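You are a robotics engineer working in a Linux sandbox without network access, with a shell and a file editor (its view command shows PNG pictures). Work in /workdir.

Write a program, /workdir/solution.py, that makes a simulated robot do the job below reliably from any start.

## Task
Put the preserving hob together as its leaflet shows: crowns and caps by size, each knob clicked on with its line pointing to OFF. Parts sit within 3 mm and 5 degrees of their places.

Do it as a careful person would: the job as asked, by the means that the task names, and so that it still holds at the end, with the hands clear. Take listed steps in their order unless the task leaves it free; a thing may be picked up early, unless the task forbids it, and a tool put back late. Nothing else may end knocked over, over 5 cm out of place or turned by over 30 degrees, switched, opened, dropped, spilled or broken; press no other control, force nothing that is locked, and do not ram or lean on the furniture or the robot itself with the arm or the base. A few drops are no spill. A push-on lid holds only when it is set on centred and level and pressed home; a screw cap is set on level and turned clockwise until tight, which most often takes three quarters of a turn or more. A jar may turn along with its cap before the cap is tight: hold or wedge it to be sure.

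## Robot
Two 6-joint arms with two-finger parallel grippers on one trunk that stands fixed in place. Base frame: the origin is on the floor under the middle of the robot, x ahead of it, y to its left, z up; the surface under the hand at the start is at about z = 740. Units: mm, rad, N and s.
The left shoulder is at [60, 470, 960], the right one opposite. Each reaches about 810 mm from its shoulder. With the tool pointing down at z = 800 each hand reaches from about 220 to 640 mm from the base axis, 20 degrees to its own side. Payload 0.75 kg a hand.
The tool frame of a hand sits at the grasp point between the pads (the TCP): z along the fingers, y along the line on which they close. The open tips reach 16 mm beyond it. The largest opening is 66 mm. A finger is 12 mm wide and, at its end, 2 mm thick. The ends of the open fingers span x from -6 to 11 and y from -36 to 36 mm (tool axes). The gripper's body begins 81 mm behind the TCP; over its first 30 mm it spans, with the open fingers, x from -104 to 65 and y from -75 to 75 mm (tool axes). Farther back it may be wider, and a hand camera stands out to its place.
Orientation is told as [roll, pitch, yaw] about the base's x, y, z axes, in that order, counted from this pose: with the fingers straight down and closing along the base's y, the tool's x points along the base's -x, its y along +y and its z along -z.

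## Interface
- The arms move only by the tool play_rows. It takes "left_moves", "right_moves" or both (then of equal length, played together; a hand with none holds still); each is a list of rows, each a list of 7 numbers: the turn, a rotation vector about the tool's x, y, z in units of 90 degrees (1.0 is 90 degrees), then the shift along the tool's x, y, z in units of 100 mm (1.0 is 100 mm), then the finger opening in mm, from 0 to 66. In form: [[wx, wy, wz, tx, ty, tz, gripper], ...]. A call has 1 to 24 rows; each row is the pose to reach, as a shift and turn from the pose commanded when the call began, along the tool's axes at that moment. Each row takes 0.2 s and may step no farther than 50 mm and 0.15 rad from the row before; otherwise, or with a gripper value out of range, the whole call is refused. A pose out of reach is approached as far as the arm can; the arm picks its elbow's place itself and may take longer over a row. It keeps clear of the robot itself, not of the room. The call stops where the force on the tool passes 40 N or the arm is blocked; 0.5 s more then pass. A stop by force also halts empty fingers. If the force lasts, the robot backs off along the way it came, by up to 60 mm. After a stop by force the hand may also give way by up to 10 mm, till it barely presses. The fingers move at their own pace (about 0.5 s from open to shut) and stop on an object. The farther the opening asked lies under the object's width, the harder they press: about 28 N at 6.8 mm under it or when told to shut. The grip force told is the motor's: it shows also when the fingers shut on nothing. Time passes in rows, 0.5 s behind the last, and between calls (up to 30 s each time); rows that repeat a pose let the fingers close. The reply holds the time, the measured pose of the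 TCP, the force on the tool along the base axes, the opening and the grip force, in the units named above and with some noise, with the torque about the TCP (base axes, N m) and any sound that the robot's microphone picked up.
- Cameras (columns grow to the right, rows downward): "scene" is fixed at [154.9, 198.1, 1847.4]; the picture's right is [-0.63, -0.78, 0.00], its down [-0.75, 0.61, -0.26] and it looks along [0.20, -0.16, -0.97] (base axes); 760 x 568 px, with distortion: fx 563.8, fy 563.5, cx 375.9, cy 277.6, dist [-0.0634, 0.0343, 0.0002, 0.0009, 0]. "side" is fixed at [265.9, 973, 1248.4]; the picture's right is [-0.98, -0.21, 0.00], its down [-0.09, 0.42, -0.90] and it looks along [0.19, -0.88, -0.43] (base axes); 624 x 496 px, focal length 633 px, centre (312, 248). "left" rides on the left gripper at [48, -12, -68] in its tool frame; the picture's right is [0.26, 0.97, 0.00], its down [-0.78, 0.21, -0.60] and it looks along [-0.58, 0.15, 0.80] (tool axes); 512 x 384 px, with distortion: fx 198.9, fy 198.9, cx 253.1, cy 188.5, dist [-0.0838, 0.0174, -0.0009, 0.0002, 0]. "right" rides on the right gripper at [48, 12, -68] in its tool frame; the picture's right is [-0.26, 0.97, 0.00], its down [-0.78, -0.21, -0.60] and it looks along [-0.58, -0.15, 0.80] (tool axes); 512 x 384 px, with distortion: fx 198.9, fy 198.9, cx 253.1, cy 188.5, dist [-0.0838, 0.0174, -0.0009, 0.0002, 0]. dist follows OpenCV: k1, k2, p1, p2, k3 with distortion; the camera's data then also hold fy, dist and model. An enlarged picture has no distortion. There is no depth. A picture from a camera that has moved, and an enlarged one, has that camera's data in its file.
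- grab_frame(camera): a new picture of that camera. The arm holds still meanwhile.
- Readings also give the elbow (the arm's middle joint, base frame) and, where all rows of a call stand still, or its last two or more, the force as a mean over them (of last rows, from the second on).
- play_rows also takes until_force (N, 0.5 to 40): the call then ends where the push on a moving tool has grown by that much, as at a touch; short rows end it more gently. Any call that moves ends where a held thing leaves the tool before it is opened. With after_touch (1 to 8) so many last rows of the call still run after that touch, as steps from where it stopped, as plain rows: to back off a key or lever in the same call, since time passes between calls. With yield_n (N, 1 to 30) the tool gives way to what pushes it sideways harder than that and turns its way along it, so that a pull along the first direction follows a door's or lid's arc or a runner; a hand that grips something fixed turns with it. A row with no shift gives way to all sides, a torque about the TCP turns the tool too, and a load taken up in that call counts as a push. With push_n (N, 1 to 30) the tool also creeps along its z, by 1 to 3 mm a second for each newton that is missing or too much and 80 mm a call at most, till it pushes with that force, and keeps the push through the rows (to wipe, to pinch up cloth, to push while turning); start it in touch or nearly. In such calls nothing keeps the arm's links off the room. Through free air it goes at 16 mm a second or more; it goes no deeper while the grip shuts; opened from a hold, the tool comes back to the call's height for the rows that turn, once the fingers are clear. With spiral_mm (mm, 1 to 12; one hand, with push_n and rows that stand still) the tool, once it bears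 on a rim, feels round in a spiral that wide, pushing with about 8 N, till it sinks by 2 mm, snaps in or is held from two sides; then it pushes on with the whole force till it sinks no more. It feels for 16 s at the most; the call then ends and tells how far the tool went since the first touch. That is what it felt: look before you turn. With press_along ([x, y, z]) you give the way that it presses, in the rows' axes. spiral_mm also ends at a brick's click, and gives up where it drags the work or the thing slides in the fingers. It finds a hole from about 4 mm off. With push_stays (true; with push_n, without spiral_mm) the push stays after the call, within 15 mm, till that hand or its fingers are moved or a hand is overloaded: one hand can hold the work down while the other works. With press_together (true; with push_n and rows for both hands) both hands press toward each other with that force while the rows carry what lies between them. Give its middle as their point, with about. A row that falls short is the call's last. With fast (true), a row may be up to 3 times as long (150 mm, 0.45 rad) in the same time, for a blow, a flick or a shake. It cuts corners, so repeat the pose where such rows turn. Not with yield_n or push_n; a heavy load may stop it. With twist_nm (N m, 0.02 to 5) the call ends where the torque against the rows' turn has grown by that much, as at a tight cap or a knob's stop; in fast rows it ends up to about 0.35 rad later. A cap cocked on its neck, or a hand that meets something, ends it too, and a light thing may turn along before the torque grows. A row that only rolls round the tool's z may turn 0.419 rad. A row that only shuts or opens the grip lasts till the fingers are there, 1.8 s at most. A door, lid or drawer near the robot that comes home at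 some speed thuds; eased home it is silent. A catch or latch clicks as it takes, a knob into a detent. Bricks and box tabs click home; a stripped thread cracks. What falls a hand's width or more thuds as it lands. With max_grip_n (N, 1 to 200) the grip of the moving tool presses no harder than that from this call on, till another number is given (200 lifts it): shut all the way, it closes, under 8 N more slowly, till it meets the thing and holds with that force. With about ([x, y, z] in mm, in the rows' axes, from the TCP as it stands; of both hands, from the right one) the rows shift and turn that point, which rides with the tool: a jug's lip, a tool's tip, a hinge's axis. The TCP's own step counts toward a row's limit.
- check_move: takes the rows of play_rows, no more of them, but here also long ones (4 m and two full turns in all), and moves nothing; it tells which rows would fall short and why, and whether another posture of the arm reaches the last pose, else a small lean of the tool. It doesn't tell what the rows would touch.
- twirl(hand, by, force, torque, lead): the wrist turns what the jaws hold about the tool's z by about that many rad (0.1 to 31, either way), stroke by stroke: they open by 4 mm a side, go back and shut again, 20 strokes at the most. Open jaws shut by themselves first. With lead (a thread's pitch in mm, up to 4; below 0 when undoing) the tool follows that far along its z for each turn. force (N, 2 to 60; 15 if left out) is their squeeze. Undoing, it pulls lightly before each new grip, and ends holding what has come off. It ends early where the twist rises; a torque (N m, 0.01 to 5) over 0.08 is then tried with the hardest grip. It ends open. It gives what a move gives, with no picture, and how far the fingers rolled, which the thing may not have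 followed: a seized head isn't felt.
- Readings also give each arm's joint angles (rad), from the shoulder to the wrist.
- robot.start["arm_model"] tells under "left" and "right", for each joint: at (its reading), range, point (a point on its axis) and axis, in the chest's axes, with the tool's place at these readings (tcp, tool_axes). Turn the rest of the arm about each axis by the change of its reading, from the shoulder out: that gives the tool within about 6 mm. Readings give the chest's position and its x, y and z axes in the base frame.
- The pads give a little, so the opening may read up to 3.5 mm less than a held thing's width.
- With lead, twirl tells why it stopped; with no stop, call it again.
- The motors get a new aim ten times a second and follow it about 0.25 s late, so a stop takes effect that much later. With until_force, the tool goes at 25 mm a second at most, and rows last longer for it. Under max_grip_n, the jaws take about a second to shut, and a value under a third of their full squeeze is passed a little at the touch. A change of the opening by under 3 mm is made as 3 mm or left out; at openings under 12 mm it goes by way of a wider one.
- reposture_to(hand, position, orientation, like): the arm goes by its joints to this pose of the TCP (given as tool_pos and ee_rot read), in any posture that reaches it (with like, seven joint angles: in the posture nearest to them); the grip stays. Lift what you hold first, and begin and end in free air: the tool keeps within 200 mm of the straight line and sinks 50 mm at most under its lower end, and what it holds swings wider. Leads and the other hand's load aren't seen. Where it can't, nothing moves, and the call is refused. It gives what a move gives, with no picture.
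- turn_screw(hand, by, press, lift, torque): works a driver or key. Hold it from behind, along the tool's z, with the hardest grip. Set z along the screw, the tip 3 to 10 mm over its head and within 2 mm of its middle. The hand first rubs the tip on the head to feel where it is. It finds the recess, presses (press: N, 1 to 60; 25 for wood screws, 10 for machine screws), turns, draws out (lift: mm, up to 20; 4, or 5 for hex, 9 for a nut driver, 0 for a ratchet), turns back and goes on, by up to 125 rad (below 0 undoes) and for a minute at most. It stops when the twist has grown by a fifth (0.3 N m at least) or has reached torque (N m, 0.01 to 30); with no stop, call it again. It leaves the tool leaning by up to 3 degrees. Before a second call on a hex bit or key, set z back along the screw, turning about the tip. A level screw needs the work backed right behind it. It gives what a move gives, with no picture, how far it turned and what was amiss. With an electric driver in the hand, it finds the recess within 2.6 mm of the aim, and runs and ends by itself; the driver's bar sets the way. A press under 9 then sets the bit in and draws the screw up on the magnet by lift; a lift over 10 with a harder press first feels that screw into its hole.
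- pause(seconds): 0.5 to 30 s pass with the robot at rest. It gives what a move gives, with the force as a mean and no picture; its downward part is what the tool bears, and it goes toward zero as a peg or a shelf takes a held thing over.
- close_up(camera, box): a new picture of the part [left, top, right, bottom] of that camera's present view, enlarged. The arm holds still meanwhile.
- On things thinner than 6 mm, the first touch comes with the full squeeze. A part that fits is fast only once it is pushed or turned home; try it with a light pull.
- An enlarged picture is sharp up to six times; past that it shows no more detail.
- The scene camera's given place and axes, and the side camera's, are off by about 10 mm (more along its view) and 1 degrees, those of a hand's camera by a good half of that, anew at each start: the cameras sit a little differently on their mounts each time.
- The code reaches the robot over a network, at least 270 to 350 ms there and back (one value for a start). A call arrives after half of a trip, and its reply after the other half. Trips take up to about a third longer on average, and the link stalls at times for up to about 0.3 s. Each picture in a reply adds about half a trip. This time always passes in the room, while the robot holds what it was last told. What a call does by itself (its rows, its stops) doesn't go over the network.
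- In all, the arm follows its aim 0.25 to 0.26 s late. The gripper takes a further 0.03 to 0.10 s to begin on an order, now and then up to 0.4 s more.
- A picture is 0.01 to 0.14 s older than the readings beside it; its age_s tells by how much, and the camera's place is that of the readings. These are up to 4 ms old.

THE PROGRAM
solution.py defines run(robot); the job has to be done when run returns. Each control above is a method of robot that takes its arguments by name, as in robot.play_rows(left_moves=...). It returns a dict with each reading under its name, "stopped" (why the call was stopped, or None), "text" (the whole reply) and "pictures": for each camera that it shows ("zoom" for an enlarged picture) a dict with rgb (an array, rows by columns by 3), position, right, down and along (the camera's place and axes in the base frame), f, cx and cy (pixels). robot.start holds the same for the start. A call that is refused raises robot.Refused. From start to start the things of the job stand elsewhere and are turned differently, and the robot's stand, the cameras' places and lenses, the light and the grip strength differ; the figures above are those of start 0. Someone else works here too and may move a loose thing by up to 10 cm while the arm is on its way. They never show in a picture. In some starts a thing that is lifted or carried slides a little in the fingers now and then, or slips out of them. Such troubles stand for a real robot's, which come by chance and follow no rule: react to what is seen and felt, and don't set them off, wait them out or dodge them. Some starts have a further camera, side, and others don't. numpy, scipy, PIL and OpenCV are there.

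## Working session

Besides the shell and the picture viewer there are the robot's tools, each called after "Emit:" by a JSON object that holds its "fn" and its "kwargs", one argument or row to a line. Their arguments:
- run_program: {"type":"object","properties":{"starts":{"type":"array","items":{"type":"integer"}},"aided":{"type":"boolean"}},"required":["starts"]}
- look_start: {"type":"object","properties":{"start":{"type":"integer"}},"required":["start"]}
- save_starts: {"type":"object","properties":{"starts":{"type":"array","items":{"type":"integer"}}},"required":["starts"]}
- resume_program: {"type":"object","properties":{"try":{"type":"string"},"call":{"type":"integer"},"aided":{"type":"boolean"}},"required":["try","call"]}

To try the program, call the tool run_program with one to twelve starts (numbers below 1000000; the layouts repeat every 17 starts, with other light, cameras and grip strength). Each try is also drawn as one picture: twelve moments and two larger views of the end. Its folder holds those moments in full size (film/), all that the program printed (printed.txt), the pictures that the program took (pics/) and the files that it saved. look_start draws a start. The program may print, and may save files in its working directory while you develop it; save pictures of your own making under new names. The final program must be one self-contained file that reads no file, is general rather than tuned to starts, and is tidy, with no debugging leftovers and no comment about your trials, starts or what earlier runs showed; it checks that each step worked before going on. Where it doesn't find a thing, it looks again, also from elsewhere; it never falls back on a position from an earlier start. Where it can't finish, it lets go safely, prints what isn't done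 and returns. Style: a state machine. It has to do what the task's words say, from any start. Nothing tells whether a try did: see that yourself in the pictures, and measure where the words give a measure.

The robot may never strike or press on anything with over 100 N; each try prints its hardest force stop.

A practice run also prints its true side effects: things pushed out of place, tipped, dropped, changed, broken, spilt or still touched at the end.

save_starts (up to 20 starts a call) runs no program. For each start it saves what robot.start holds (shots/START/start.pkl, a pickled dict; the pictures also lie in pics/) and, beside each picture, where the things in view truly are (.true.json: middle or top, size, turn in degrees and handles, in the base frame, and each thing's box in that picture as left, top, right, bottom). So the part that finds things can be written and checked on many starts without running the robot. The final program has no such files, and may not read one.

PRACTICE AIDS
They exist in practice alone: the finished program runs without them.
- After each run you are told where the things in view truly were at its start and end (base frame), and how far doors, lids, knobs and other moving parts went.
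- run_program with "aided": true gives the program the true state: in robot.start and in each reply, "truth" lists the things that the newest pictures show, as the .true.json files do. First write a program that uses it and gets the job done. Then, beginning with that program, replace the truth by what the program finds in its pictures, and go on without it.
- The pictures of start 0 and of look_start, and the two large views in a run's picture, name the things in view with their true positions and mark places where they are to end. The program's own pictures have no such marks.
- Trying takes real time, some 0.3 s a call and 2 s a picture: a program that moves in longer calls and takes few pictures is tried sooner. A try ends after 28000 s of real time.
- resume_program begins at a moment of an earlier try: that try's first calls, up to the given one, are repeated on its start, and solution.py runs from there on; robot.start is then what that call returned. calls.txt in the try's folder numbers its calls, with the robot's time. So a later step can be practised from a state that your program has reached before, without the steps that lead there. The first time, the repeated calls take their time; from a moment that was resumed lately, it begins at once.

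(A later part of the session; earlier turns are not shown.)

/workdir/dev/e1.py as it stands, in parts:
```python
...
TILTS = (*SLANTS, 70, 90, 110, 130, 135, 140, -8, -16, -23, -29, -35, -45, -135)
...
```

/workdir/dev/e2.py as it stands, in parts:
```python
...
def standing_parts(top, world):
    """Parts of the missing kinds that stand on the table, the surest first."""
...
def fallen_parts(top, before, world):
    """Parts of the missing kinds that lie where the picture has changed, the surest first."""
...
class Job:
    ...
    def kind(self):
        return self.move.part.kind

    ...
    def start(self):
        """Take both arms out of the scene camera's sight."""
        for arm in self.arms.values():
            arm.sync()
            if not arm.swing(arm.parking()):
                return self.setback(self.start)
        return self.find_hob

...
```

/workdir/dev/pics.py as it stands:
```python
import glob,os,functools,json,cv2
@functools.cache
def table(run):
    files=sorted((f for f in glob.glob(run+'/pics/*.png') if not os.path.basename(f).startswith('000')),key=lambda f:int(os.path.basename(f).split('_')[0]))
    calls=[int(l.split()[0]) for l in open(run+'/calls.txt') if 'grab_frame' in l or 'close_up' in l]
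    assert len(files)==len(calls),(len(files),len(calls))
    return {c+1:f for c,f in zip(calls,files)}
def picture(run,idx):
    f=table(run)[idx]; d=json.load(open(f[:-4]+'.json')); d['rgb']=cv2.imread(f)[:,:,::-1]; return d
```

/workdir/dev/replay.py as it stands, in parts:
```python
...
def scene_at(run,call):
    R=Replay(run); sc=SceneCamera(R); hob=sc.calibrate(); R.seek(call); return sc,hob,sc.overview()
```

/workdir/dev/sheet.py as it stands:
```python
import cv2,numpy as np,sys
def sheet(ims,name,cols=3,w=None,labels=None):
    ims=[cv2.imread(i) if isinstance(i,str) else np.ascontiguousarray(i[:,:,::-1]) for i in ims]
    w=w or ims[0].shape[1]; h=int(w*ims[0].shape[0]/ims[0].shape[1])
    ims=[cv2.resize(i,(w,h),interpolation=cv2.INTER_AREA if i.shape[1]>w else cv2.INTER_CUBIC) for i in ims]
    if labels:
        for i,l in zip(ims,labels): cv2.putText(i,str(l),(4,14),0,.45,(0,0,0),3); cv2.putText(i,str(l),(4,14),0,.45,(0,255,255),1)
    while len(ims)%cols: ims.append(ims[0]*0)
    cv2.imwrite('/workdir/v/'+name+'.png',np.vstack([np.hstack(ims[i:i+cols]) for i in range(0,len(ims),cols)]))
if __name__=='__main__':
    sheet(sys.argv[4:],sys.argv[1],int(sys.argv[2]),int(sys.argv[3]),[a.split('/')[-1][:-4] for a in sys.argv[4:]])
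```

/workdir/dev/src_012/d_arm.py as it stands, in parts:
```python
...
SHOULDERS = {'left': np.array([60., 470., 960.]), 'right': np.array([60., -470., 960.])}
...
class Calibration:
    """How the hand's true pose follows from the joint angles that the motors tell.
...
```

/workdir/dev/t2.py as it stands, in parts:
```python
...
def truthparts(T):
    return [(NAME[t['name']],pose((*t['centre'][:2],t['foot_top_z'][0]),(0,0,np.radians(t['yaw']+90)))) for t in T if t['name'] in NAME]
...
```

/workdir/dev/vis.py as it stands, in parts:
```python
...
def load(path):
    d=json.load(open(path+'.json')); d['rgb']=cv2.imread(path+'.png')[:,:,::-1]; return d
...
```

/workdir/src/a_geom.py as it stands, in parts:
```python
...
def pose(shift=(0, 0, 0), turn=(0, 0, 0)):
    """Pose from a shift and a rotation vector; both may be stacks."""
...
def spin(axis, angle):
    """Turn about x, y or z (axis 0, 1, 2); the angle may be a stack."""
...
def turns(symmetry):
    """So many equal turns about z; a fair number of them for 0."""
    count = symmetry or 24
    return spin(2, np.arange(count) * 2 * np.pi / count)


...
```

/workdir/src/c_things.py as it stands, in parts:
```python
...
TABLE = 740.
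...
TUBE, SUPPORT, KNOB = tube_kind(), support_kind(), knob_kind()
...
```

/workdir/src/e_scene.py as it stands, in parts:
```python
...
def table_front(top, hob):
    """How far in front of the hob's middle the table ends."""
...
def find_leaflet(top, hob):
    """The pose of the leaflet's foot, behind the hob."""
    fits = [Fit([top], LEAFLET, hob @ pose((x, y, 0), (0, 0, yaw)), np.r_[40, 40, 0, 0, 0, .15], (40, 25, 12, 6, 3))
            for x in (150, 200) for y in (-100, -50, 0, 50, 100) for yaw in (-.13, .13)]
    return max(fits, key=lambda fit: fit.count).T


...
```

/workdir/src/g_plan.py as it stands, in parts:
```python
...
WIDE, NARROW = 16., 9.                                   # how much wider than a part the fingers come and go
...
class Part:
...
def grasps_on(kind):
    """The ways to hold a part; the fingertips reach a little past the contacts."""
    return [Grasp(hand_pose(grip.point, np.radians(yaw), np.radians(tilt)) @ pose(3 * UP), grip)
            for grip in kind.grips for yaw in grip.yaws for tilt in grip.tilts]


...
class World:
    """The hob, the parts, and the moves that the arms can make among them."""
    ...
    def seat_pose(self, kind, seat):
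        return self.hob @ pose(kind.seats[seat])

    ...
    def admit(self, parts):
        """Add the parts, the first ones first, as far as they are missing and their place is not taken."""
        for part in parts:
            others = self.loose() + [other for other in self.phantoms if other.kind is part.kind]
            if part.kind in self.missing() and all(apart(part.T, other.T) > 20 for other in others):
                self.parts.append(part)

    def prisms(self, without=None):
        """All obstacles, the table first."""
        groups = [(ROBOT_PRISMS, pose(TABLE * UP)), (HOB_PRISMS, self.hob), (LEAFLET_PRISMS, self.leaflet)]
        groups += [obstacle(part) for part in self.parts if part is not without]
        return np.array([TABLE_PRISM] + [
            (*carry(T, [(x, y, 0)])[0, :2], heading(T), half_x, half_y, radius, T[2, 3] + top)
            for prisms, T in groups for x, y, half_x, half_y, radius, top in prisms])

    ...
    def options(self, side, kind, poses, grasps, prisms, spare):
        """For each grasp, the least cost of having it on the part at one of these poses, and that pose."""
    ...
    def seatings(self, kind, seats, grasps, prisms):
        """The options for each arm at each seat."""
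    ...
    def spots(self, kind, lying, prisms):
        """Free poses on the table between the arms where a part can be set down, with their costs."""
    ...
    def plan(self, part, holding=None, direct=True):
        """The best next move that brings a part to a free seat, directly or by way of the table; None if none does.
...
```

```bash
cd /workdir/dev; cat > t16.py <<'E'
from lib import *
np.set_printoptions(precision=3,linewidth=250)
M=pickle.load(open('/workdir/runs/'+sys.argv[1]+'/dbg.pkl','rb'))['moves']
for m in M:
    if int(sys.argv[2])<=m['n']<=int(sys.argv[3]): print(m['n'],m['state'][0],'want',m['want'],'q-want',m['q']-m['want'],'cmd-q',m['cmd']-m['q'],m['free'],m['trend'].astype(int))
E
python3 t16.py 013_start2 376 386; python3 t16.py 013_start11 785 832; python3 - <<'E'
import pickle
s=pickle.load(open('/workdir/shots/0/start.pkl','rb'))
print(s['arm_model']['right'])
E
```

```text
376 approach want [ 0.737 -0.839  1.654 -0.516  1.337  2.579] q-want [-0.003 -0.003 -0.001  0.004 -0.002  0.   ] cmd-q [-0.005 -0.003 -0.003 -0.005  0.003  0.003] True [-1  1  1 -1 -1  1]
379 approach want [ 0.738 -0.774  1.651 -0.524  1.287  2.611] q-want [-0.003  0.003 -0.002  0.004  0.002 -0.006] cmd-q [ 0.007 -0.006 -0.012 -0.009  0.001  0.008] True [ 1  1 -1 -1 -1  1]
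383 approach want [ 0.735 -0.843  1.651 -0.51   1.35   2.57 ] q-want [ 0.001  0.002 -0.003 -0.003 -0.003  0.007] cmd-q [ 0.004 -0.026 -0.01  -0.002  0.007 -0.01 ] True [ 1 -1 -1  1  1 -1]
385 approach want [ 0.063 -1.014  1.96   0.813  1.    -2.363] q-want [ 0.302  0.085 -0.138 -1.631 -0.963  3.158] cmd-q [-0.306 -0.11   0.138  1.625  0.969 -3.165] True [-1 -1  1 -1  1 -1]
386 survey want [ 0.365 -1.278  1.617 -0.014  0.588 -0.011] q-want [-0.071  0.354 -0.513 -0.7    0.79   1.524] cmd-q [ 0.067 -0.39   0.502  0.697 -0.784 -1.531] True [-1 -1 -1  1  1 -1]
785 lower want [-0.496 -0.728  1.186  0.008  1.134 -0.526] q-want [ 0.001 -0.001  0.004  0.005 -0.013 -0.002] cmd-q [ 0.004 -0.056 -0.044 -0.002  0.053  0.003] True [ 1 -1 -1  1  1 -1]
786 lower want [-0.496 -0.723  1.185  0.008  1.13  -0.526] q-want [ 0.001 -0.002  0.001  0.001 -0.01  -0.001] cmd-q [ 0.003 -0.029 -0.043 -0.002  0.05   0.012] True [ 1  1 -1 -1  1  1]
787 lower want [-0.496 -0.723  1.185  0.008  1.13  -0.526] q-want [ 0.001 -0.002  0.003  0.001 -0.012 -0.001] cmd-q [ 0.002 -0.028 -0.046 -0.002  0.053  0.012] True [ 1  1 -1 -1  1  1]
788 lower want [-0.496 -0.723  1.185  0.008  1.13  -0.526] q-want [ 0.001 -0.002  0.003  0.001 -0.012  0.005] cmd-q [ 0.002 -0.028 -0.046 -0.003  0.052  0.006] True [ 1  1 -1 -1  1  1]
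789 lower want [-0.496 -0.709  1.192  0.008  1.11  -0.526] q-want [ 0.002 -0.006 -0.007 -0.001 -0.005  0.003] cmd-q [ 0.001 -0.023 -0.027 -0.001  0.042 -0.003] False [ 1  1  1 -1 -1 -1]
790 lower want [-0.496 -0.728  1.186  0.008  1.134 -0.526] q-want [-0.002  0.003 -0.002 -0.004 -0.014  0.001] cmd-q [-0.004 -0.057 -0.032  0.002  0.054 -0.   ] True [-1 -1  1 -1  1 -1]
791 lower want [-0.496 -0.725  1.191  0.008  1.127 -0.526] q-want [-0.003 -0.001 -0.004 -0.001 -0.009 -0.001] cmd-q [ 0.007 -0.054 -0.028  0.002  0.049  0.001] True [ 1 -1  1  1  1 -1]
792 lower want [-0.496 -0.725  1.191  0.008  1.127 -0.526] q-want [-0.002 -0.001 -0.005 -0.    -0.009 -0.001] cmd-q [ 0.007 -0.054 -0.026  0.002  0.05   0.002] True [ 1 -1  1  1  1 -1]
793 lower want [-0.496 -0.725  1.191  0.008  1.127 -0.526] q-want [-0.001 -0.002  0.001 -0.    -0.014 -0.002] cmd-q [ 0.007 -0.053 -0.03   0.002  0.054  0.003] True [ 1 -1  1  1  1 -1]
794 lower want [-0.496 -0.712  1.197  0.008  1.107 -0.526] q-want [ 0.002 -0.008 -0.004 -0.003 -0.006  0.001] cmd-q [ 0.004 -0.021 -0.025  0.005  0.044  0.001] False [ 1  1  1  1 -1 -1]
795 back_off want [-0.496 -0.741  1.179  0.008  1.155 -0.526] q-want [-0.     0.004  0.002  0.    -0.01  -0.006] cmd-q [-0.002 -0.058 -0.043  0.002  0.05   0.007] True [-1 -1 -1  1  1 -1]
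798 lower want [-0.495 -0.741  1.197  0.005  1.128 -0.523] q-want [-0.002 -0.003  0.006 -0.001 -0.021  0.004] cmd-q [-0.    -0.053 -0.036  0.001  0.059  0.008] True [-1 -1  1 -1 -1  1]
799 lower want [-0.495 -0.732  1.201  0.005  1.114 -0.523] q-want [ 0.006 -0.001  0.004 -0.002 -0.016  0.004] cmd-q [ 0.001 -0.028 -0.037  0.002  0.056 -0.002] True [ 1  1  1 -1  1 -1]
800 lower want [-0.495 -0.732  1.201  0.005  1.114 -0.523] q-want [ 0.002  0.005 -0.003 -0.003 -0.01   0.003] cmd-q [-0.006 -0.034 -0.042  0.003  0.05  -0.002] True [-1  1 -1 -1  1 -1]
801 lower want [-0.495 -0.732  1.201  0.005  1.114 -0.523] q-want [-0.     0.002 -0.003 -0.002 -0.009  0.   ] cmd-q [-0.004 -0.058 -0.03   0.006  0.05  -0.   ] True [-1 -1  1  1  1 -1]
802 lower want [-0.495 -0.719  1.207  0.005  1.094 -0.523] q-want [-0.001 -0.005 -0.007  0.002 -0.01  -0.002] cmd-q [-0.003 -0.026 -0.025  0.002  0.047  0.002] False [-1  1  1  1 -1 -1]
803 lower want [-0.495 -0.736  1.199  0.005  1.119 -0.523] q-want [-0.001  0.003  0.001  0.    -0.006 -0.001] cmd-q [-0.003 -0.059 -0.033  0.002  0.047  0.01 ] True [-1 -1  1 -1  1  1]
804 lower want [-0.495 -0.718  1.207  0.005  1.093 -0.523] q-want [-0.001 -0.007 -0.006 -0.003 -0.01   0.005] cmd-q [-0.003 -0.026 -0.026  0.005  0.048  0.004] False [-1  1  1 -1 -1  1]
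805 lower want [-0.495 -0.736  1.199  0.005  1.119 -0.523] q-want [-0.003 -0.004  0.003  0.004 -0.019 -0.   ] cmd-q [-0.001 -0.054 -0.046 -0.     0.059  0.   ] True [-1 -1 -1  1  1 -1]
806 lower want [-0.496 -0.732  1.201  0.005  1.113 -0.524] q-want [-0.003 -0.001 -0.     0.003 -0.012 -0.002] cmd-q [ 0.    -0.03  -0.044 -0.002  0.053  0.002] True [-1  1 -1 -1  1 -1]
807 lower want [-0.496 -0.732  1.201  0.005  1.113 -0.524] q-want [ 0.003  0.001 -0.004  0.001 -0.009  0.003] cmd-q [ 0.004 -0.032 -0.041 -0.002  0.049  0.007] True [ 1  1 -1 -1  1  1]
808 lower want [-0.496 -0.732  1.201  0.005  1.113 -0.524] q-want [ 0.002  0.002 -0.003  0.002 -0.012  0.003] cmd-q [-0.005 -0.033 -0.029 -0.003  0.052 -0.004] True [-1  1  1 -1  1 -1]
809 lower want [-0.496 -0.718  1.207  0.005  1.093 -0.524] q-want [ 0.    -0.006 -0.007  0.002  0.    -0.   ] cmd-q [-0.003 -0.026 -0.024 -0.004  0.037 -0.001] False [-1  1  1 -1 -1 -1]
810 lower want [-0.495 -0.736  1.199  0.005  1.119 -0.523] q-want [-0.001  0.003  0.    -0.    -0.008  0.001] cmd-q [-0.003 -0.059 -0.031 -0.002  0.048 -0.002] True [-1 -1  1 -1  1 -1]
811 lower want [-0.495 -0.73   1.199  0.005  1.114 -0.522] q-want [-0.001 -0.001  0.001 -0.002 -0.006 -0.001] cmd-q [-0.002 -0.032 -0.033  0.     0.047 -0.001] True [-1  1  1 -1  1 -1]
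812 lower want [-0.495 -0.73   1.199  0.005  1.114 -0.522] q-want [-0.002 -0.001  0.002 -0.002 -0.007 -0.001] cmd-q [-0.001 -0.031 -0.034  0.003  0.048 -0.001] True [-1  1  1  1  1 -1]
813 lower want [-0.495 -0.73   1.199  0.005  1.114 -0.522] q-want [-0.001 -0.     0.001 -0.002 -0.007 -0.001] cmd-q [-0.001 -0.032 -0.034  0.004  0.048 -0.   ] True [-1  1  1  1  1 -1]
814 lower want [-0.495 -0.716  1.205  0.005  1.094 -0.523] q-want [-0.002 -0.008 -0.005  0.003 -0.007 -0.002] cmd-q [ 0.    -0.024 -0.028 -0.     0.044  0.001] False [-1  1  1  1 -1 -1]
815 lower want [-0.495 -0.736  1.199  0.005  1.119 -0.523] q-want [-0.001 -0.     0.001 -0.001 -0.013 -0.001] cmd-q [-0.    -0.056 -0.034  0.001  0.054  0.009] True [-1 -1  1 -1  1  1]
816 lower want [-0.495 -0.733  1.204  0.005  1.112 -0.522] q-want [-0.001 -0.003 -0.004 -0.002 -0.01   0.002] cmd-q [ 0.    -0.029 -0.029  0.003  0.051  0.006] True [-1  1  1 -1  1  1]
817 lower want [-0.495 -0.733  1.204  0.005  1.112 -0.522] q-want [-0.002 -0.    -0.002 -0.002 -0.009  0.002] cmd-q [ 0.001 -0.031 -0.03   0.005  0.049 -0.003] True [-1  1  1  1  1 -1]
818 lower want [-0.495 -0.733  1.204  0.005  1.112 -0.522] q-want [-0.001 -0.    -0.001 -0.002 -0.01   0.001] cmd-q [ 0.001 -0.031 -0.031  0.006  0.05  -0.003] True [-1  1  1  1  1 -1]
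819 lower want [-0.495 -0.719  1.21   0.005  1.092 -0.523] q-want [-0.001 -0.006 -0.007  0.002 -0.009 -0.004] cmd-q [ 0.002 -0.025 -0.024  0.003  0.046  0.002] False [-1  1  1  1 -1 -1]
820 back_off want [-0.495 -0.749  1.192  0.005  1.14  -0.523] q-want [-0.001 -0.001  0.006  0.    -0.015  0.001] cmd-q [ 0.002 -0.055 -0.049  0.002  0.056  0.006] True [-1 -1 -1 -1  1  1]
823 lower want [-0.494 -0.741  1.196  0.003  1.127 -0.518] q-want [-0.001  0.001 -0.001  0.001 -0.01  -0.002] cmd-q [ 0.002 -0.031 -0.044  0.002  0.05   0.009] True [-1  1 -1 -1  1  1]
824 lower want [-0.494 -0.732  1.2    0.003  1.114 -0.518] q-want [-0.002  0.003 -0.004  0.    -0.01  -0.001] cmd-q [ 0.003 -0.033 -0.029  0.002  0.048  0.008] True [-1  1  1 -1 -1  1]
825 lower want [-0.494 -0.732  1.2    0.003  1.114 -0.518] q-want [-0.002  0.001 -0.002 -0.001 -0.009 -0.001] cmd-q [ 0.004 -0.057 -0.03   0.003  0.049  0.008] True [-1 -1  1 -1  1  1]
826 lower want [-0.494 -0.732  1.2    0.003  1.114 -0.518] q-want [-0.002 -0.001 -0.001  0.001 -0.011 -0.001] cmd-q [ 0.004 -0.056 -0.03   0.001  0.051  0.009] True [-1 -1  1 -1  1  1]
827 lower want [-0.494 -0.719  1.206  0.003  1.094 -0.518] q-want [-0.    -0.007 -0.004 -0.001 -0.011  0.   ] cmd-q [ 0.003 -0.025 -0.027  0.003  0.049  0.008] False [-1  1  1 -1 -1  1]
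828 lower want [-0.494 -0.735  1.199  0.003  1.118 -0.518] q-want [ 0.     0.001  0.001 -0.001 -0.012  0.   ] cmd-q [ 0.003 -0.058 -0.043  0.003  0.053  0.008] True [-1 -1 -1 -1  1  1]
829 lower want [-0.494 -0.731  1.201  0.003  1.112 -0.518] q-want [ 0.    -0.002 -0.001 -0.002 -0.01   0.   ] cmd-q [ 0.003 -0.03  -0.041  0.004  0.05   0.008] True [-1  1 -1 -1  1  1]
830 lower want [-0.494 -0.731  1.201  0.003  1.112 -0.518] q-want [ 0.    -0.001 -0.002 -0.002 -0.01   0.001] cmd-q [ 0.002 -0.03  -0.04   0.004  0.05   0.007] True [-1  1 -1 -1  1  1]
831 lower want [-0.494 -0.731  1.201  0.003  1.112 -0.518] q-want [ 0.001 -0.003  0.001 -0.002 -0.014  0.001] cmd-q [ 0.002 -0.028 -0.042  0.006  0.054  0.006] True [-1  1 -1 -1  1  1]
832 lower want [-0.494 -0.718  1.207  0.003  1.093 -0.518] q-want [ 0.    -0.006 -0.008  0.003 -0.006  0.   ] cmd-q [ 0.002 -0.024 -0.022  0.003  0.044  0.007] False [-1  1  1  1 -1  1]
{'at': [0.72937, 0.21276, 0.0, 1.44217, 0.00314, 1.50762, 0.72222], 'range': [[-3.05433, 3.05433], [-1.81514, 1.22173], [0.0, 0.0], [0.03491, 3.10669], [-3.05433, 3.05433], [-1.8326, 2.19911], [-3.05433, 3.05433]], 'point': [[60.0, -470.0, -48.1], [60.0, -470.0, 0.0], [60.0, -470.0, 0.0], [150.6, -389.0, 280.7], [299.2, -256.2, 263.9], [373.5, -189.8, 255.5], [371.6, -191.0, 150.8]], 'axis': [[0.0, 0.0, 1.0], [-0.6665, 0.7455, 0.0], [0.0, 0.0, 0.0], [-0.6665, 0.7455, 0.0], [0.7429, 0.6641, -0.0839], [-0.6663, 0.7457, 0.0031], [-0.0176, -0.0115, -0.9998]], 'slides': [False, False, False, False, False, False, False], 'tcp': [370.0, -192.1, 55.8], 'tool_axes': [[-0.9998, -0.0061, 0.0169], [-0.0063, 0.9999, -0.0114], [-0.0168, -0.0115, -0.9998]]}
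```

```bash
cd /workdir/dev; cat > t17.py <<'E'
from lib import *
import glob
np.set_printoptions(precision=3,linewidth=250)
for d in sorted(glob.glob('/workdir/runs/'+sys.argv[1]+'_start*')):
    M=pickle.load(open(d+'/dbg.pkl','rb'))['moves']
    print(d)
    for side in('left','right'):
        ms=[m for m in M if m['side']==side and m['free'] and m['n']<1000]
        e=np.array([(m['cmd']-m['q']) for m in ms])
        k=len(e)//10
        print(' ',side,' | '.join('%d: %.0f %.0f %.0f'%(ms[i]['n'],*(1000*np.median(e[i:i+k,3:],axis=0))) for i in range(0,len(e)-k+1,k)))
E
python3 t17.py 013
```

```text
/workdir/runs/013_start10
  left 2: -1 -1 0 | 86: -1 -3 2 | 146: -3 -0 3 | 243: -2 -4 3 | 418: -3 -4 2 | 549: -2 -3 2 | 652: 1 0 1 | 716: -3 0 0 | 777: -0 -1 -3 | 869: -0 -2 3
  right 4: 1 -1 -1 | 207: -2 -2 2 | 286: -0 -3 1 | 317: 0 4 -1 | 363: -4 4 -2 | 443: 1 -5 1 | 480: 1 -3 -0 | 571: 1 2 -3 | 792: -8 -2 -0 | 823: -3 -5 2
/workdir/runs/013_start11
  left 2: 0 -0 -2 | 110: 3 -3 -3 | 292: -1 1 2 | 489: 0 1 -2 | 607: -1 1 1 | 694: 0 52 1 | 792: 2 50 5 | 839: 1 53 5 | 884: -1 52 3 | 941: 0 52 4
  right 4: -4 -1 3 | 185: -2 -3 7 | 206: -0 -1 -3 | 240: -0 -1 -0 | 261: -5 1 1 | 335: -3 2 -2 | 413: -1 -2 5 | 449: -1 1 1 | 523: 3 -1 -7 | 715: 0 -3 3
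/workdir/runs/013_start13
  left 2: 0 0 -1 | 88: 1 -1 -2 | 139: 0 -1 2 | 189: -1 -2 1 | 347: -0 0 -1 | 526: 1 -2 -2 | 619: 0 -1 1 | 669: 2 0 -1 | 726: 1 -8 -0 | 820: 1 -2 -1
  right 4: -0 -1 0 | 233: -1 -4 2 | 275: 0 -4 4 | 298: 2 -2 -1 | 375: 2 1 3 | 459: -1 -1 4 | 497: 1 -0 -2 | 570: 1 -2 1 | 595: -1 -5 4 | 807: 1 -6 1
/workdir/runs/013_start15
  left 2: 0 -0 1 | 62: 0 -2 1 | 261: -1 -4 -1 | 289: 0 -0 -1 | 481: 0 -9 5 | 503: 1 -5 -1 | 545: -1 -1 2 | 578: -3 -2 -3 | 647: -0 -5 5 | 686: -1 -7 3
  right 4: 1 -3 -1 | 106: 5 -2 -3 | 151: 0 -1 1 | 203: 2 -2 -0 | 297: 1 -8 -1 | 335: 2 -4 2 | 384: 4 -0 -0 | 428: 4 -6 -4 | 598: 2 -2 2 | 727: 2 -4 1
/workdir/runs/013_start2
  left 2: 0 -1 6 | 23: -5 -3 5 | 52: -2 2 -2 | 63: 1 -1 -2 | 79: -1 3 1 | 137: 1 2 -1 | 147: -4 -2 2 | 160: -1 -3 1 | 255: -0 -0 -2 | 266: -1 -0 3
  right 4: -1 -0 2 | 106: 3 -4 -2 | 198: 0 -1 -1 | 242: -1 -3 2 | 339: -1 1 -0 | 385: 55 -53 -2160 | 446: 4 -42 -2418 | 517: -3 -64 -2149 | 581: -5 -77 -2409 | 652: -8 -79 -2139
/workdir/runs/013_start4
  left 2: 1 -0 4 | 21: 2 2 -8 | 27: -1 5 -4 | 53: 1 0 -3 | 62: 1 3 7 | 67: -4 -8 7 | 78: -1 2 2 | 136: -6 -3 9 | 143: -2 0 0 | 151: -3 1 -4
  right 4: 2 -4 -5 | 32: -4 -0 -3 | 36: -6 -6 11 | 40: -1 -4 2 | 93: 4 -2 -4 | 97: 1 -4 1 | 103: -1 -4 7 | 107: -1 -3 -1 | 111: 4 -12 1 | 113: -1 -12 0 | 121: -1 -7 -1
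/workdir/runs/013_start5
  left 2: 0 1 1 | 79: 0 -1 -1 | 138: -3 -3 1 | 312: -1 -3 -1 | 428: -0 -2 2 | 549: 2 -2 -4 | 633: -0 -1 -4 | 682: 1 -1 0 | 745: -1 2 -3 | 831: -0 3 1
  right 4: 1 -3 -2 | 173: 1 0 2 | 214: -1 -1 -1 | 247: -0 -1 -2 | 282: -0 -2 2 | 374: 1 -1 -6 | 486: 2 -2 2 | 529: 3 -2 -5 | 608: -2 -2 2 | 796: 2 -7 -6
/workdir/runs/013_start7
  left 2: 0 -0 7 | 21: -2 0 -7 | 48: 1 -4 -2 | 58: 1 1 6 | 66: 2 0 -1 | 81: 2 1 3 | 89: -1 -3 3 | 104: -1 -4 1 | 117: 6 -10 -10 | 124: -4 -4 4 | 131: -2 -8 5 | 143: 1 -2 -5Traceback (most recent call last):
  File "/workdir/dev/t17.py", line 11, in <module>
    print(' ',side,' | '.join('%d: %.0f %.0f %.0f'%(ms[i]['n'],*(1000*np.median(e[i:i+k,3:],axis=0))) for i in range(0,len(e)-k+1,k)))
                                                                                                               ~~~~~^^^^^^^^^^^^^^^^
ValueError: range() arg 3 must not be zero
```

```bash
cd /workdir/dev; python3 t16.py 013_start11 670 712 | cut -c1-220; sed -n '/^\[67[0-9] /,/^\[70[0-9] /p' ../runs/013_start11/log.txt | cut -c1-200 | head -70
```

```text
671 approach want [ 0.238 -0.318  0.578 -0.667  0.92   1.1  ] q-want [ 0.    -0.003  0.011 -0.004  0.002 -0.   ] cmd-q [ 0.004 -0.003 -0.028  0.001 -0.001  0.001] True [ 1  1 -1 -1 -1  1]
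674 grasp want [ 0.238 -0.294  0.576 -0.675  0.903  1.114] q-want [ 0.002  0.01  -0.011  0.006  0.013 -0.007] cmd-q [ 0.003 -0.015 -0.011 -0.008 -0.012  0.009] True [ 1  1 -1 -1 -1  1]
675 grasp want [ 0.238 -0.294  0.576 -0.675  0.903  1.114] q-want [ 0.001 -0.002  0.006 -0.    -0.009 -0.001] cmd-q [ 0.003 -0.038 -0.012 -0.003  0.004  0.005] True [ 1 -1  1 -1 -1  1]
676 grasp want [ 0.238 -0.294  0.576 -0.675  0.903  1.114] q-want [ 0.002  0.007 -0.007  0.     0.008  0.004] cmd-q [ 0.002 -0.015 -0.013 -0.004 -0.007  0.   ] True [ 1  1 -1 -1  1  1]
677 grasp want [ 0.238 -0.269  0.575 -0.687  0.884  1.133] q-want [ 0.002 -0.002  0.003  0.001 -0.004  0.003] cmd-q [ 0.001 -0.008 -0.009 -0.005  0.    -0.   ] False [ 1  1  1 -1 -1  1]
678 grasp want [ 0.238 -0.269  0.575 -0.687  0.884  1.133] q-want [ 0.002 -0.002  0.003  0.003 -0.002 -0.006] cmd-q [ 0.001 -0.009 -0.02  -0.007  0.    -0.   ] True [ 1  1 -1 -1  1 -1]
679 grasp want [ 0.238 -0.269  0.575 -0.687  0.884  1.133] q-want [ 0.001 -0.001  0.004 -0.004 -0.006  0.011] cmd-q [ 0.001 -0.008 -0.023 -0.001  0.005 -0.005] True [ 1  1 -1 -1  1  1]
681 grasp want [ 0.238 -0.319  0.572 -0.66   0.926  1.092] q-want [ 0.002  0.012  0.002  0.009  0.004 -0.007] cmd-q [-0.    -0.053 -0.022 -0.011 -0.003 -0.   ] True [ 1 -1 -1  1  1 -1]
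684 transport want [ 0.24  -0.404  0.429 -0.567  1.132  0.924] q-want [-0.001  0.01  -0.007  0.002  0.006 -0.001] cmd-q [ 0.001 -0.059 -0.015 -0.011 -0.007 -0.001] True [ 1 -1 -1  1  1 -1]
685 transport want [-0.537 -0.541  0.695 -0.389  2.034  2.5  ] q-want [-0.002  0.001  0.003 -0.008 -0.016  0.006] cmd-q [-0.006 -0.042 -0.009 -0.002  0.01   0.002] True [-1 -1  1  1  1  1]
686 transport want [-0.537 -0.412  0.793 -0.359  1.821  2.586] q-want [-0.004 -0.004  0.001  0.002 -0.003  0.002] cmd-q [-0.002 -0.015 -0.01  -0.004  0.01  -0.   ] True [-1  1  1  1 -1  1]
689 lower want [-0.539 -0.394  0.798 -0.355  1.798  2.595] q-want [ 0.001 -0.006 -0.    -0.001  0.002 -0.005] cmd-q [ 0.005 -0.01  -0.009 -0.002  0.007  0.005] True [ 1  1  1  1 -1  1]
690 lower want [-0.539 -0.384  0.797 -0.354  1.789  2.599] q-want [ 0.001 -0.001 -0.001 -0.002  0.002 -0.005] cmd-q [ 0.005 -0.012 -0.008 -0.001  0.006  0.007] True [ 1  1  1  1 -1  1]
691 lower want [-0.539 -0.371  0.796 -0.353  1.779  2.603] q-want [ 0.001 -0.006 -0.002 -0.002  0.008 -0.003] cmd-q [ 0.004 -0.007 -0.007 -0.    -0.001  0.007] False [ 1  1  1  1 -1  1]
693 release want [-0.537 -0.423  0.796 -0.359  1.825  2.584] q-want [-0.     0.001 -0.003  0.001  0.005  0.001] cmd-q [ 0.005 -0.037 -0.006 -0.005  0.005 -0.005] True [ 1 -1  1 -1  1 -1]
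694 survey want [-0.537 -0.553  0.452 -0.451  2.268  2.383] q-want [ 0.001 -0.004  0.109  0.026 -0.08   0.04 ] cmd-q [ 0.005 -0.01  -0.127 -0.032  0.087 -0.045] True [ 1  1 -1 -1  1 -1]
695 survey want [-0.537 -0.547  0.447 -0.458  2.282  2.368] q-want [ 0.001 -0.018  0.119  0.034 -0.093  0.051] cmd-q [ 0.004  0.004 -0.137 -0.039  0.099 -0.056] True [ 1  1 -1 -1  1 -1]
696 survey want [-0.536 -0.556  0.464 -0.454  2.275  2.37 ] q-want [ 0.001 -0.009  0.104  0.027 -0.084  0.047] cmd-q [ 0.004 -0.004 -0.121 -0.032  0.09  -0.053] True [ 1  1 -1 -1  1 -1]
704 approach want [-0.534 -0.557  0.468 -0.457  2.274  2.369] q-want [-0.    -0.01   0.098  0.029 -0.08   0.045] cmd-q [ 0.006 -0.004 -0.115 -0.034  0.086 -0.05 ] True [ 1  1 -1 -1  1 -1]
705 approach want [-0.535 -0.559  0.471 -0.455  2.273  2.367] q-want [-0.    -0.008  0.094  0.028 -0.079  0.046] cmd-q [ 0.005 -0.006 -0.112 -0.033  0.085 -0.051] True [ 1  1 -1 -1  1 -1]
706 approach want [-0.535 -0.559  0.471 -0.455  2.273  2.367] q-want [ 0.001 -0.009  0.096  0.027 -0.08   0.044] cmd-q [ 0.005 -0.004 -0.113 -0.032  0.086 -0.05 ] True [ 1  1 -1 -1  1 -1]
707 approach want [ 0.977 -0.454  0.286  0.481  1.105 -0.707] q-want [ 0.003  0.009 -0.022 -0.011  0.021  0.004] cmd-q [-0.007 -0.023  0.005  0.013 -0.012 -0.01 ] True [-1  1 -1  1  1 -1]
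708 approach want [ 0.977 -0.392  0.669  0.673  0.722 -1.005] q-want [-0.002 -0.008  0.01   0.002 -0.005  0.005] cmd-q [-0.005 -0.015  0.006  0.011 -0.01  -0.015] True [-1  1  1  1 -1 -1]
711 approach want [ 0.976 -0.353  0.686  0.718  0.679 -1.063] q-want [-0.001 -0.    -0.    -0.004  0.001  0.005] cmd-q [-0.004 -0.015  0.008  0.015 -0.011 -0.02 ] True [-1  1  1  1 -1 -1]
[673 982s 554r] grasp 
      mv 674 d [  2.5   1.  -12.2] miss [-1.5  0.5 -3.8 -0.1  0.7 -0.1] F [-19.   -5.5   2.9] w 23.2 
      mv 675 d [ 1.5 -0.5  3.8] miss [ 0.4  1.4 -0.2  0.1 -0.2  0.4] F [23.1  4.5 -5.7] w 23.2 
      mv 676 d [-0.4 -1.4  0.2] miss [-0.9  0.2 -2.6 -0.   0.3 -0.4] F [-20.   -4.9   2.6] w 23.2 
      mv 677 d [  0.9  -0.2 -11.5] miss [ 0.1  1.8  0.2  0.2 -0.2  0.1] F [3.6 0.3 3. ] w 23.2 
      mv 678 d [-0.1 -1.8 -0.2] miss [-0.4  1.7 -0.1  0.   0.1  0.4] F [-16.3  -3.2   2.8] w 23.2 
      mv 679 d [ 0.4 -1.7  0.1] miss [ 0.3  1.   0.   0.2 -0.4 -0.1] F [-3.8 -0.3  2.9] w 23.2 
      mv 681 d [-0.2 -0.9 30.2] miss [ -3.7   1.2 -10.3  -0.    1.3   0.1] F [ 6.4  1.7 -9.9] w 6.7 
    held #121 pic684 pan support share 0.76 n 251 x [-0.  -0.1  0.1 -0.2 -0.2  0.3] doubt [0.1 0.1 0.1 0.1 0.1 0.1] w 6.7 lean 1.1
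[683 996s 560r] transport 
      mv 684 d [  0.   0. 100.] miss [-0.5 -0.7 -4.6 -0.   0.5 -0.2] F [ 0.3  1.3 -8.8] w 6.7 
      mv 685 d [-329.5 -348.3    4.6] miss [ 0.4 -3.6 -2.1 -0.9 -0.3  0.1] F [11.  -7.  -5.2] w 6.7 
      mv 686 d [ -0.4   3.6 -98.6] miss [-0.2 -1.5  1.2 -0.1 -0.4 -0.3] F [-4.1  2.8  0.3] w 6.7 
[686 1008s 564r] align 
    held #122 pic689 pan support share 0.70 n 222 x [ 0.5 -0.  -0.3 -0.2 -0.1 -0.1] doubt [0.1 0.1 0.1 0.1 0.1 0.1] w 6.7 lean 0.4
    hob #123 pic689 hob share 0.90 n 18 x [-0.8  0.   0.2 -0.   0.  -0.2] doubt [0.5 2.5 2.5 0.6 0.6 0.2] 
    OFF [-0.2  1.8 22.   0.1  0.4 -0.2] TRUTH off [ 1. -2. 20.] tilt 1 yaw 90.0
[688 1008s 566r] lower 
      mv 689 d [ -0.4   1.5 -13.1] miss [ 0.8 -0.2  2.9 -0.  -0.2  0.2] F [ 0.6 -1.   0.4] w 6.7 h 11.8  off [ 1. -1. 10.] tilt 0 yaw 90.0
      mv 690 d [-0.8  0.2 -8.4] miss [0.2 0.  1.  0.1 0.1 0.2] F [-3.7  0.9  1.1] w 6.7 h 4.6  off [1. 0. 3.] tilt 0 yaw 90.0
      mv 691 d [-0.2 -0.  -7.5] miss [ 0.6  0.1  4.  -0.   0.1  0.1] F [-4.6  1.9  4. ] w 6.7 h 1.0  off [1. 0. 0.] tilt 0 yaw 90.0
[691 1013s 567r] release 
      mv 693 d [ 0.   0.  24.7] miss [-0.1  0.4  0.7  0.1  0.1 -0.2] F [ 7.9 -5.3 -4.5] w 16.6 
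[693 1017s 568r] survey 
      mv 694 d [  0.   -0.  174.3] miss [ -1.4   1.  -28.4   0.7   0.9   0.3] F [-0.4 -0.2 -4.9] w 16.6 
      mv 695 d [ 0.  -0.  28.4] miss [ -0.7   1.  -25.8   0.1  -0.    0.2] F [13.7 -8.  -0.4] w 16.6 
      mv 696 d [-0.  -0.  25.8] miss [ -0.2   0.4 -25.3  -0.    0.2   0.1] F [ 7.5 -4.3 -2.6] w 16.6 
    loose 4 seated 11
[703 1022s 574r] choose 
```

```bash
cd /workdir/dev; cat t7.py replay.py lib.py sub.py
```

```text
from lib import *
from t2 import truthparts
class A:
    def __init__(s,side): s.calibration=Calibration(side)
for s in (map(int,sys.argv[1:]) if sys.argv[1:] else range(17)):
    truth=json.load(open(f'../shots/{s}/pics/000_scene.true.json'))['things']
    for c in ('side','left','right'):
        try: truth+=[t for t in json.load(open(f'../shots/{s}/pics/000_{c}.true.json'))['things'] if t['centre'] not in [u['centre'] for u in truth]]
        except FileNotFoundError: pass
    c=np.array([t['centre'] for t in truth if t['name']=='preserving hob'][0])[:2]+[0,10]
    L={0:(189,100,-3),1:(132,47,-2),2:(166,26,5),3:(178,-19,4),5:(180,-37,-2),7:(185,-37,-2),8:(197,52,-10),10:(136,61,-2),11:(204,-45,2),14:(137,-128,0),15:(189,15,-11),16:(168,-62,-10)}.get(s,(200,0,0)); H=pose((*c,TABLE)); w=World({h:A(h) for h in SHOULDERS},H,H@pose((*L[:2],0),(0,0,np.radians(L[2]))),252); w.parts=[Part(k,T) for k,T in truthparts(truth)]
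    out=[];t=time.time()
    for step in STEPS:
        while True:
            todo=[p for p in w.parts if p.kind in step and p.seat is None]
            if not todo: break
            M=[m for m in (w.plan(p) for p in ([p for p in todo if p.relays] or todo)) if m]
            if not M: out.append('FAIL '+todo[0].kind.name); break
            m=min(M,key=lambda m:m.cost); p=m.part; p.T=m.target; p.seat=m.seat; p.relays+=m.seat is None
            out.append(f"{p.kind.name.split()[-1][:2]}{m.side[0].upper()}{'>' if m.seat is None else ''}{np.degrees(lean(m.grasp.T@DOWN)):.0f}({m.cost:.0f}|{min(w.arms[m.side].calibration.joints(np.array([m.source,m.target])@m.grasp.T)[:,2])*100:.0f})")
    print(s,c,len(w.parts),len(out),round(time.time()-t,1),' '.join(out))
from lib import *
from pics import picture,table
class Replay:
    """robot stand-in that serves the pictures of a run from a call on"""
    def __init__(s,run,call=0):
        s.run='/workdir/runs/'+run; s.keys=[k for k in table(s.run) if k>call]
        s.start={'pictures':{'scene':loadpic(s.run+'/pics/000_scene')}}
    def seek(s,call): s.keys=[k for k in table(s.run) if k>call]
    def grab_frame(s,camera): return {'pictures':{camera:picture(s.run,s.keys.pop(0))}}
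    def close_up(s,camera,box): return {'pictures':{'zoom':picture(s.run,s.keys.pop(0))}}
def scene_at(run,call):
    R=Replay(run); sc=SceneCamera(R); hob=sc.calibrate(); R.seek(call); return sc,hob,sc.overview()
import glob,pickle,sys,json,time
for f in sorted(glob.glob('/workdir/src/[a-y]_*.py')): exec(compile(open(f).read(),f,'exec'),globals())
from sheet import sheet
np.set_printoptions(suppress=True,linewidth=200,precision=2)
def reading(r,h):
    T=pose(r[h+'_tool_pos']); T[:3,:3]=Rotation.from_euler('xyz',r[h+'_ee_rot']).as_matrix()@np.diag([-1.,1,-1]); return T
def show(view,shape=None,T=None,fit=None,k=1,gamma=.7,blockers=(),im=None):
    if im is None: im=cv2.resize((255*(view.rgb/255)**gamma).astype(np.uint8),None,fx=k,fy=k,interpolation=cv2.INTER_CUBIC)
    def dots(px,col):
        for u in px:
            if abs(u).max()<3000: cv2.circle(im,tuple(int(x) for x in ((u+.5)*k-.5)*16),12,col,-1,cv2.LINE_AA,4)
    if fit is not None:
        i=0
        for v,p,n,q,f in fit.matches:
            g=fit.good[i:i+len(p)]; i+=len(p)
            if v is view: px=v.project(carry(fit.T,p)); dots(px[g],(0,255,0)); dots(px[~g],(255,0,255))
    if shape is not None: dots(view.project(carry(T,outline(view,shape,T,blockers)[0])),(0,255,255))
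    return im
def loadpic(path):
    d=json.load(open(path+'.json')); d['rgb']=cv2.imread(path+'.png')[:,:,::-1]; return d
def loadrun(run): return pickle.load(open(f'/workdir/runs/{run}/log.pkl','rb'))
def sub(f,a,b,n=1):
    f='/workdir/'+f; s=open(f).read(); assert s.count(a)==n,(f,a,s.count(a)); open(f,'w').write(s.replace(a,b))
def between(f,a,b,new):
    f='/workdir/'+f; s=open(f).read(); i=s.index(a); j=s.index(b,i) if b else len(s); open(f,'w').write(s[:i]+new+s[j:])
```

```bash
cd /workdir/dev; cat > t18.py <<'E'
from lib import *
from t2 import truthparts
class A:
    def __init__(s,side): s.calibration=Calibration(side)
def world_of(s):
    truth=json.load(open(f'../shots/{s}/pics/000_scene.true.json'))['things']
    for c in ('side','left','right'):
        try: truth+=[t for t in json.load(open(f'../shots/{s}/pics/000_{c}.true.json'))['things'] if t['centre'] not in [u['centre'] for u in truth]]
        except FileNotFoundError: pass
    c=np.array([t['centre'] for t in truth if t['name']=='preserving hob'][0])[:2]+[0,10]
    L={0:(189,100,-3),1:(132,47,-2),2:(166,26,5),3:(178,-19,4),5:(180,-37,-2),7:(185,-37,-2),8:(197,52,-10),10:(136,61,-2),11:(204,-45,2),14:(137,-128,0),15:(189,15,-11),16:(168,-62,-10)}.get(s,(200,0,0)); H=pose((*c,TABLE)); w=World({h:A(h) for h in SHOULDERS},H,H@pose((*L[:2],0),(0,0,np.radians(L[2]))),252); w.parts=[Part(k,T) for k,T in truthparts(truth)]
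    return w
if __name__=='__main__':
  w=world_of(4)
  ts=[p for p in w.parts if p.kind is TUBE]
  for p,s in zip(ts[1:],(0,2)): p.seat=s; p.T=w.seat_pose(TUBE,s)
  p=ts[0]
  for yaw in range(0,360,30):
    p.T=pose((288,255,750))@spin(2,np.radians(yaw))@spin(1,np.radians(88))@pose((0,0,-21))
    pr=w.prisms(p); ev=grasps_on(TUBE)
    o=w.options('left',TUBE,p.T@turns(0),ev,pr,WIDE)[0]
    print(yaw,{t:round(c,1) for t,c in zip(TILTS,o) if np.isfinite(c)}, (m:=w.plan(p)) and (m.cost,m.seat))
  e=w.seatings(TUBE,[1],ev,pr)
  for k,v in e.items(): print(k,{t:round(c,1) for t,c in zip(TILTS,v[0]) if np.isfinite(c)})
  print([(T[:3,3],c) for T,c in w.spots(TUBE,True,pr)][:3])
E
python3 t18.py
```

```text
0 {40: np.float64(3.8), 45: np.float64(2.9), 50: np.float64(2.5), 70: np.float64(1.1), 90: np.float64(1.1), -45: np.float64(3.9)} (np.float64(6.2725978068522465), 1)
30 {40: np.float64(3.9), 45: np.float64(3.0), 50: np.float64(2.5), 70: np.float64(1.2), 90: np.float64(1.2), 110: np.float64(2.4), -45: np.float64(3.8)} (np.float64(6.360565476241398), 1)
60 {45: np.float64(3.2), 50: np.float64(2.7), 70: np.float64(1.6), 90: np.float64(1.4), -45: np.float64(4.0)} (np.float64(6.575055872172991), 1)
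90 {70: np.float64(2.5), 90: np.float64(1.6), 110: np.float64(2.1), 130: np.float64(3.8), 135: np.float64(4.3), 140: np.float64(4.8), -135: np.float64(3.3)} (np.float64(11.482971055444013), None)
120 {-135: np.float64(3.3)} (np.float64(16.021954744820363), None)
150 {} None
180 {90: np.float64(1.7), 110: np.float64(2.2), 130: np.float64(3.8), 135: np.float64(4.3), 140: np.float64(4.8), -135: np.float64(3.3)} (np.float64(11.513017147168835), None)
210 {90: np.float64(1.4), 110: np.float64(2.0), 130: np.float64(3.8), 135: np.float64(4.3), 140: np.float64(4.8), -135: np.float64(3.4)} (np.float64(11.275536554769234), None)
240 {90: np.float64(1.2), 110: np.float64(2.3), 130: np.float64(3.9), 135: np.float64(4.5), 140: np.float64(5.1), -135: np.float64(3.6)} (np.float64(11.103076266766243), None)
270 {40: np.float64(3.8), 45: np.float64(2.9), 50: np.float64(2.5), 70: np.float64(1.1), 90: np.float64(1.1), 110: np.float64(3.1), -45: np.float64(3.8)} (np.float64(6.2800533434469), 1)
300 {70: np.float64(1.0), 90: np.float64(1.1)} (np.float64(10.93291753627539), None)
330 {70: np.float64(1.0), 90: np.float64(1.1)} (np.float64(10.929899023283358), None)
('left', 1) {23: np.float64(2.0), 29: np.float64(1.6), 35: np.float64(2.2), 40: np.float64(2.8), 45: np.float64(3.4), 50: np.float64(4.0), -23: np.float64(2.7), -29: np.float64(2.4), -35: np.float64(2.7), -45: np.float64(3.5)}
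('right', 1) {29: np.float64(1.8), 35: np.float64(2.2), 40: np.float64(2.7), 45: np.float64(3.5), 50: np.float64(4.1), -29: np.float64(2.7), -35: np.float64(2.8), -45: np.float64(3.7)}
[(array([311. , -23.5, 750.5]), np.float64(0.5907350256125822)), (array([311. ,  19.5, 750.5]), np.float64(0.5907350256125822)), (array([312.25,  -7.38, 750.5 ]), np.float64(0.5260521443964254))]
```

```bash
cd /workdir/dev; cat > t19.py <<'E'
from replay import *
class A:
    def __init__(s,side): s.calibration=Calibration(side)
run,call0,call=sys.argv[1],int(sys.argv[2]),int(sys.argv[3])
sc,hob,top0=scene_at(run,call0); sc,hob,top=scene_at(run,call)
w=World({h:A(h) for h in SHOULDERS},hob,find_leaflet(top,hob),table_front(top,hob)); print(hob[:3,3],w.front)
for s in map(int,sys.argv[4:]): w.parts.append(Part(TUBE,w.seat_pose(TUBE,s),s))
w.admit(standing_parts(top,w)); w.admit(fallen_parts(top,top0,w))
p=w.parts[-1]; print(p.kind.name,p.T[:3,3],p.T[:3,2],len(w.parts))
pr=w.prisms(p); ev=grasps_on(TUBE)
o=w.options('left',TUBE,p.T@turns(0),ev,pr,WIDE)[0]
print({t:round(c,1) for t,c in zip(TILTS,o) if np.isfinite(c)}, (m:=w.plan(p)) and (m.cost,m.seat))
print([(T[:3,3],c) for T,c in w.spots(TUBE,True,pr)][:3])
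cv2.imwrite('v/a.png',top.rgb[:,:,::-1])
E
grep -n "survey" ../runs/013_start4/log.txt | head; python3 t19.py 013_start4 125 154 0 2; grep "survey" ../runs/013_start7/log.txt | head -3
```

```text
22:[42 73s 46r] survey 
61:[81 119s 79r] survey 
104:[124 174s 115r] survey 
127:[151 209s 135r] survey 
133:    SETBACK 6 in choose -> survey
134:[163 215s 150r] survey 
137:    SETBACK 11 in choose -> survey
138:[172 215s 168r] survey 
141:    SETBACK 16 in choose -> survey
142:[181 215s 185r] survey 
[496.42  17.67 740.  ] 253.0
mixer tube [293.52 268.22 749.73] [-0.89  0.45  0.04] 15
{} None
[(array([302.82, -12.13, 750.5 ]), np.float64(0.5907350256125794)), (array([303.64,  30.86, 750.5 ]), np.float64(0.5907350256125822)), (array([304.38,   3.96, 750.5 ]), np.float64(0.5449162119346099))]
[40 75s 39r] survey 
[63 106s 61r] survey 
[103 167s 101r] survey [ WARN:0@6.884] global loadsave.cpp:1063 imwrite_ Unsupported depth image for selected encoder is fallbacked to CV_8U.
```

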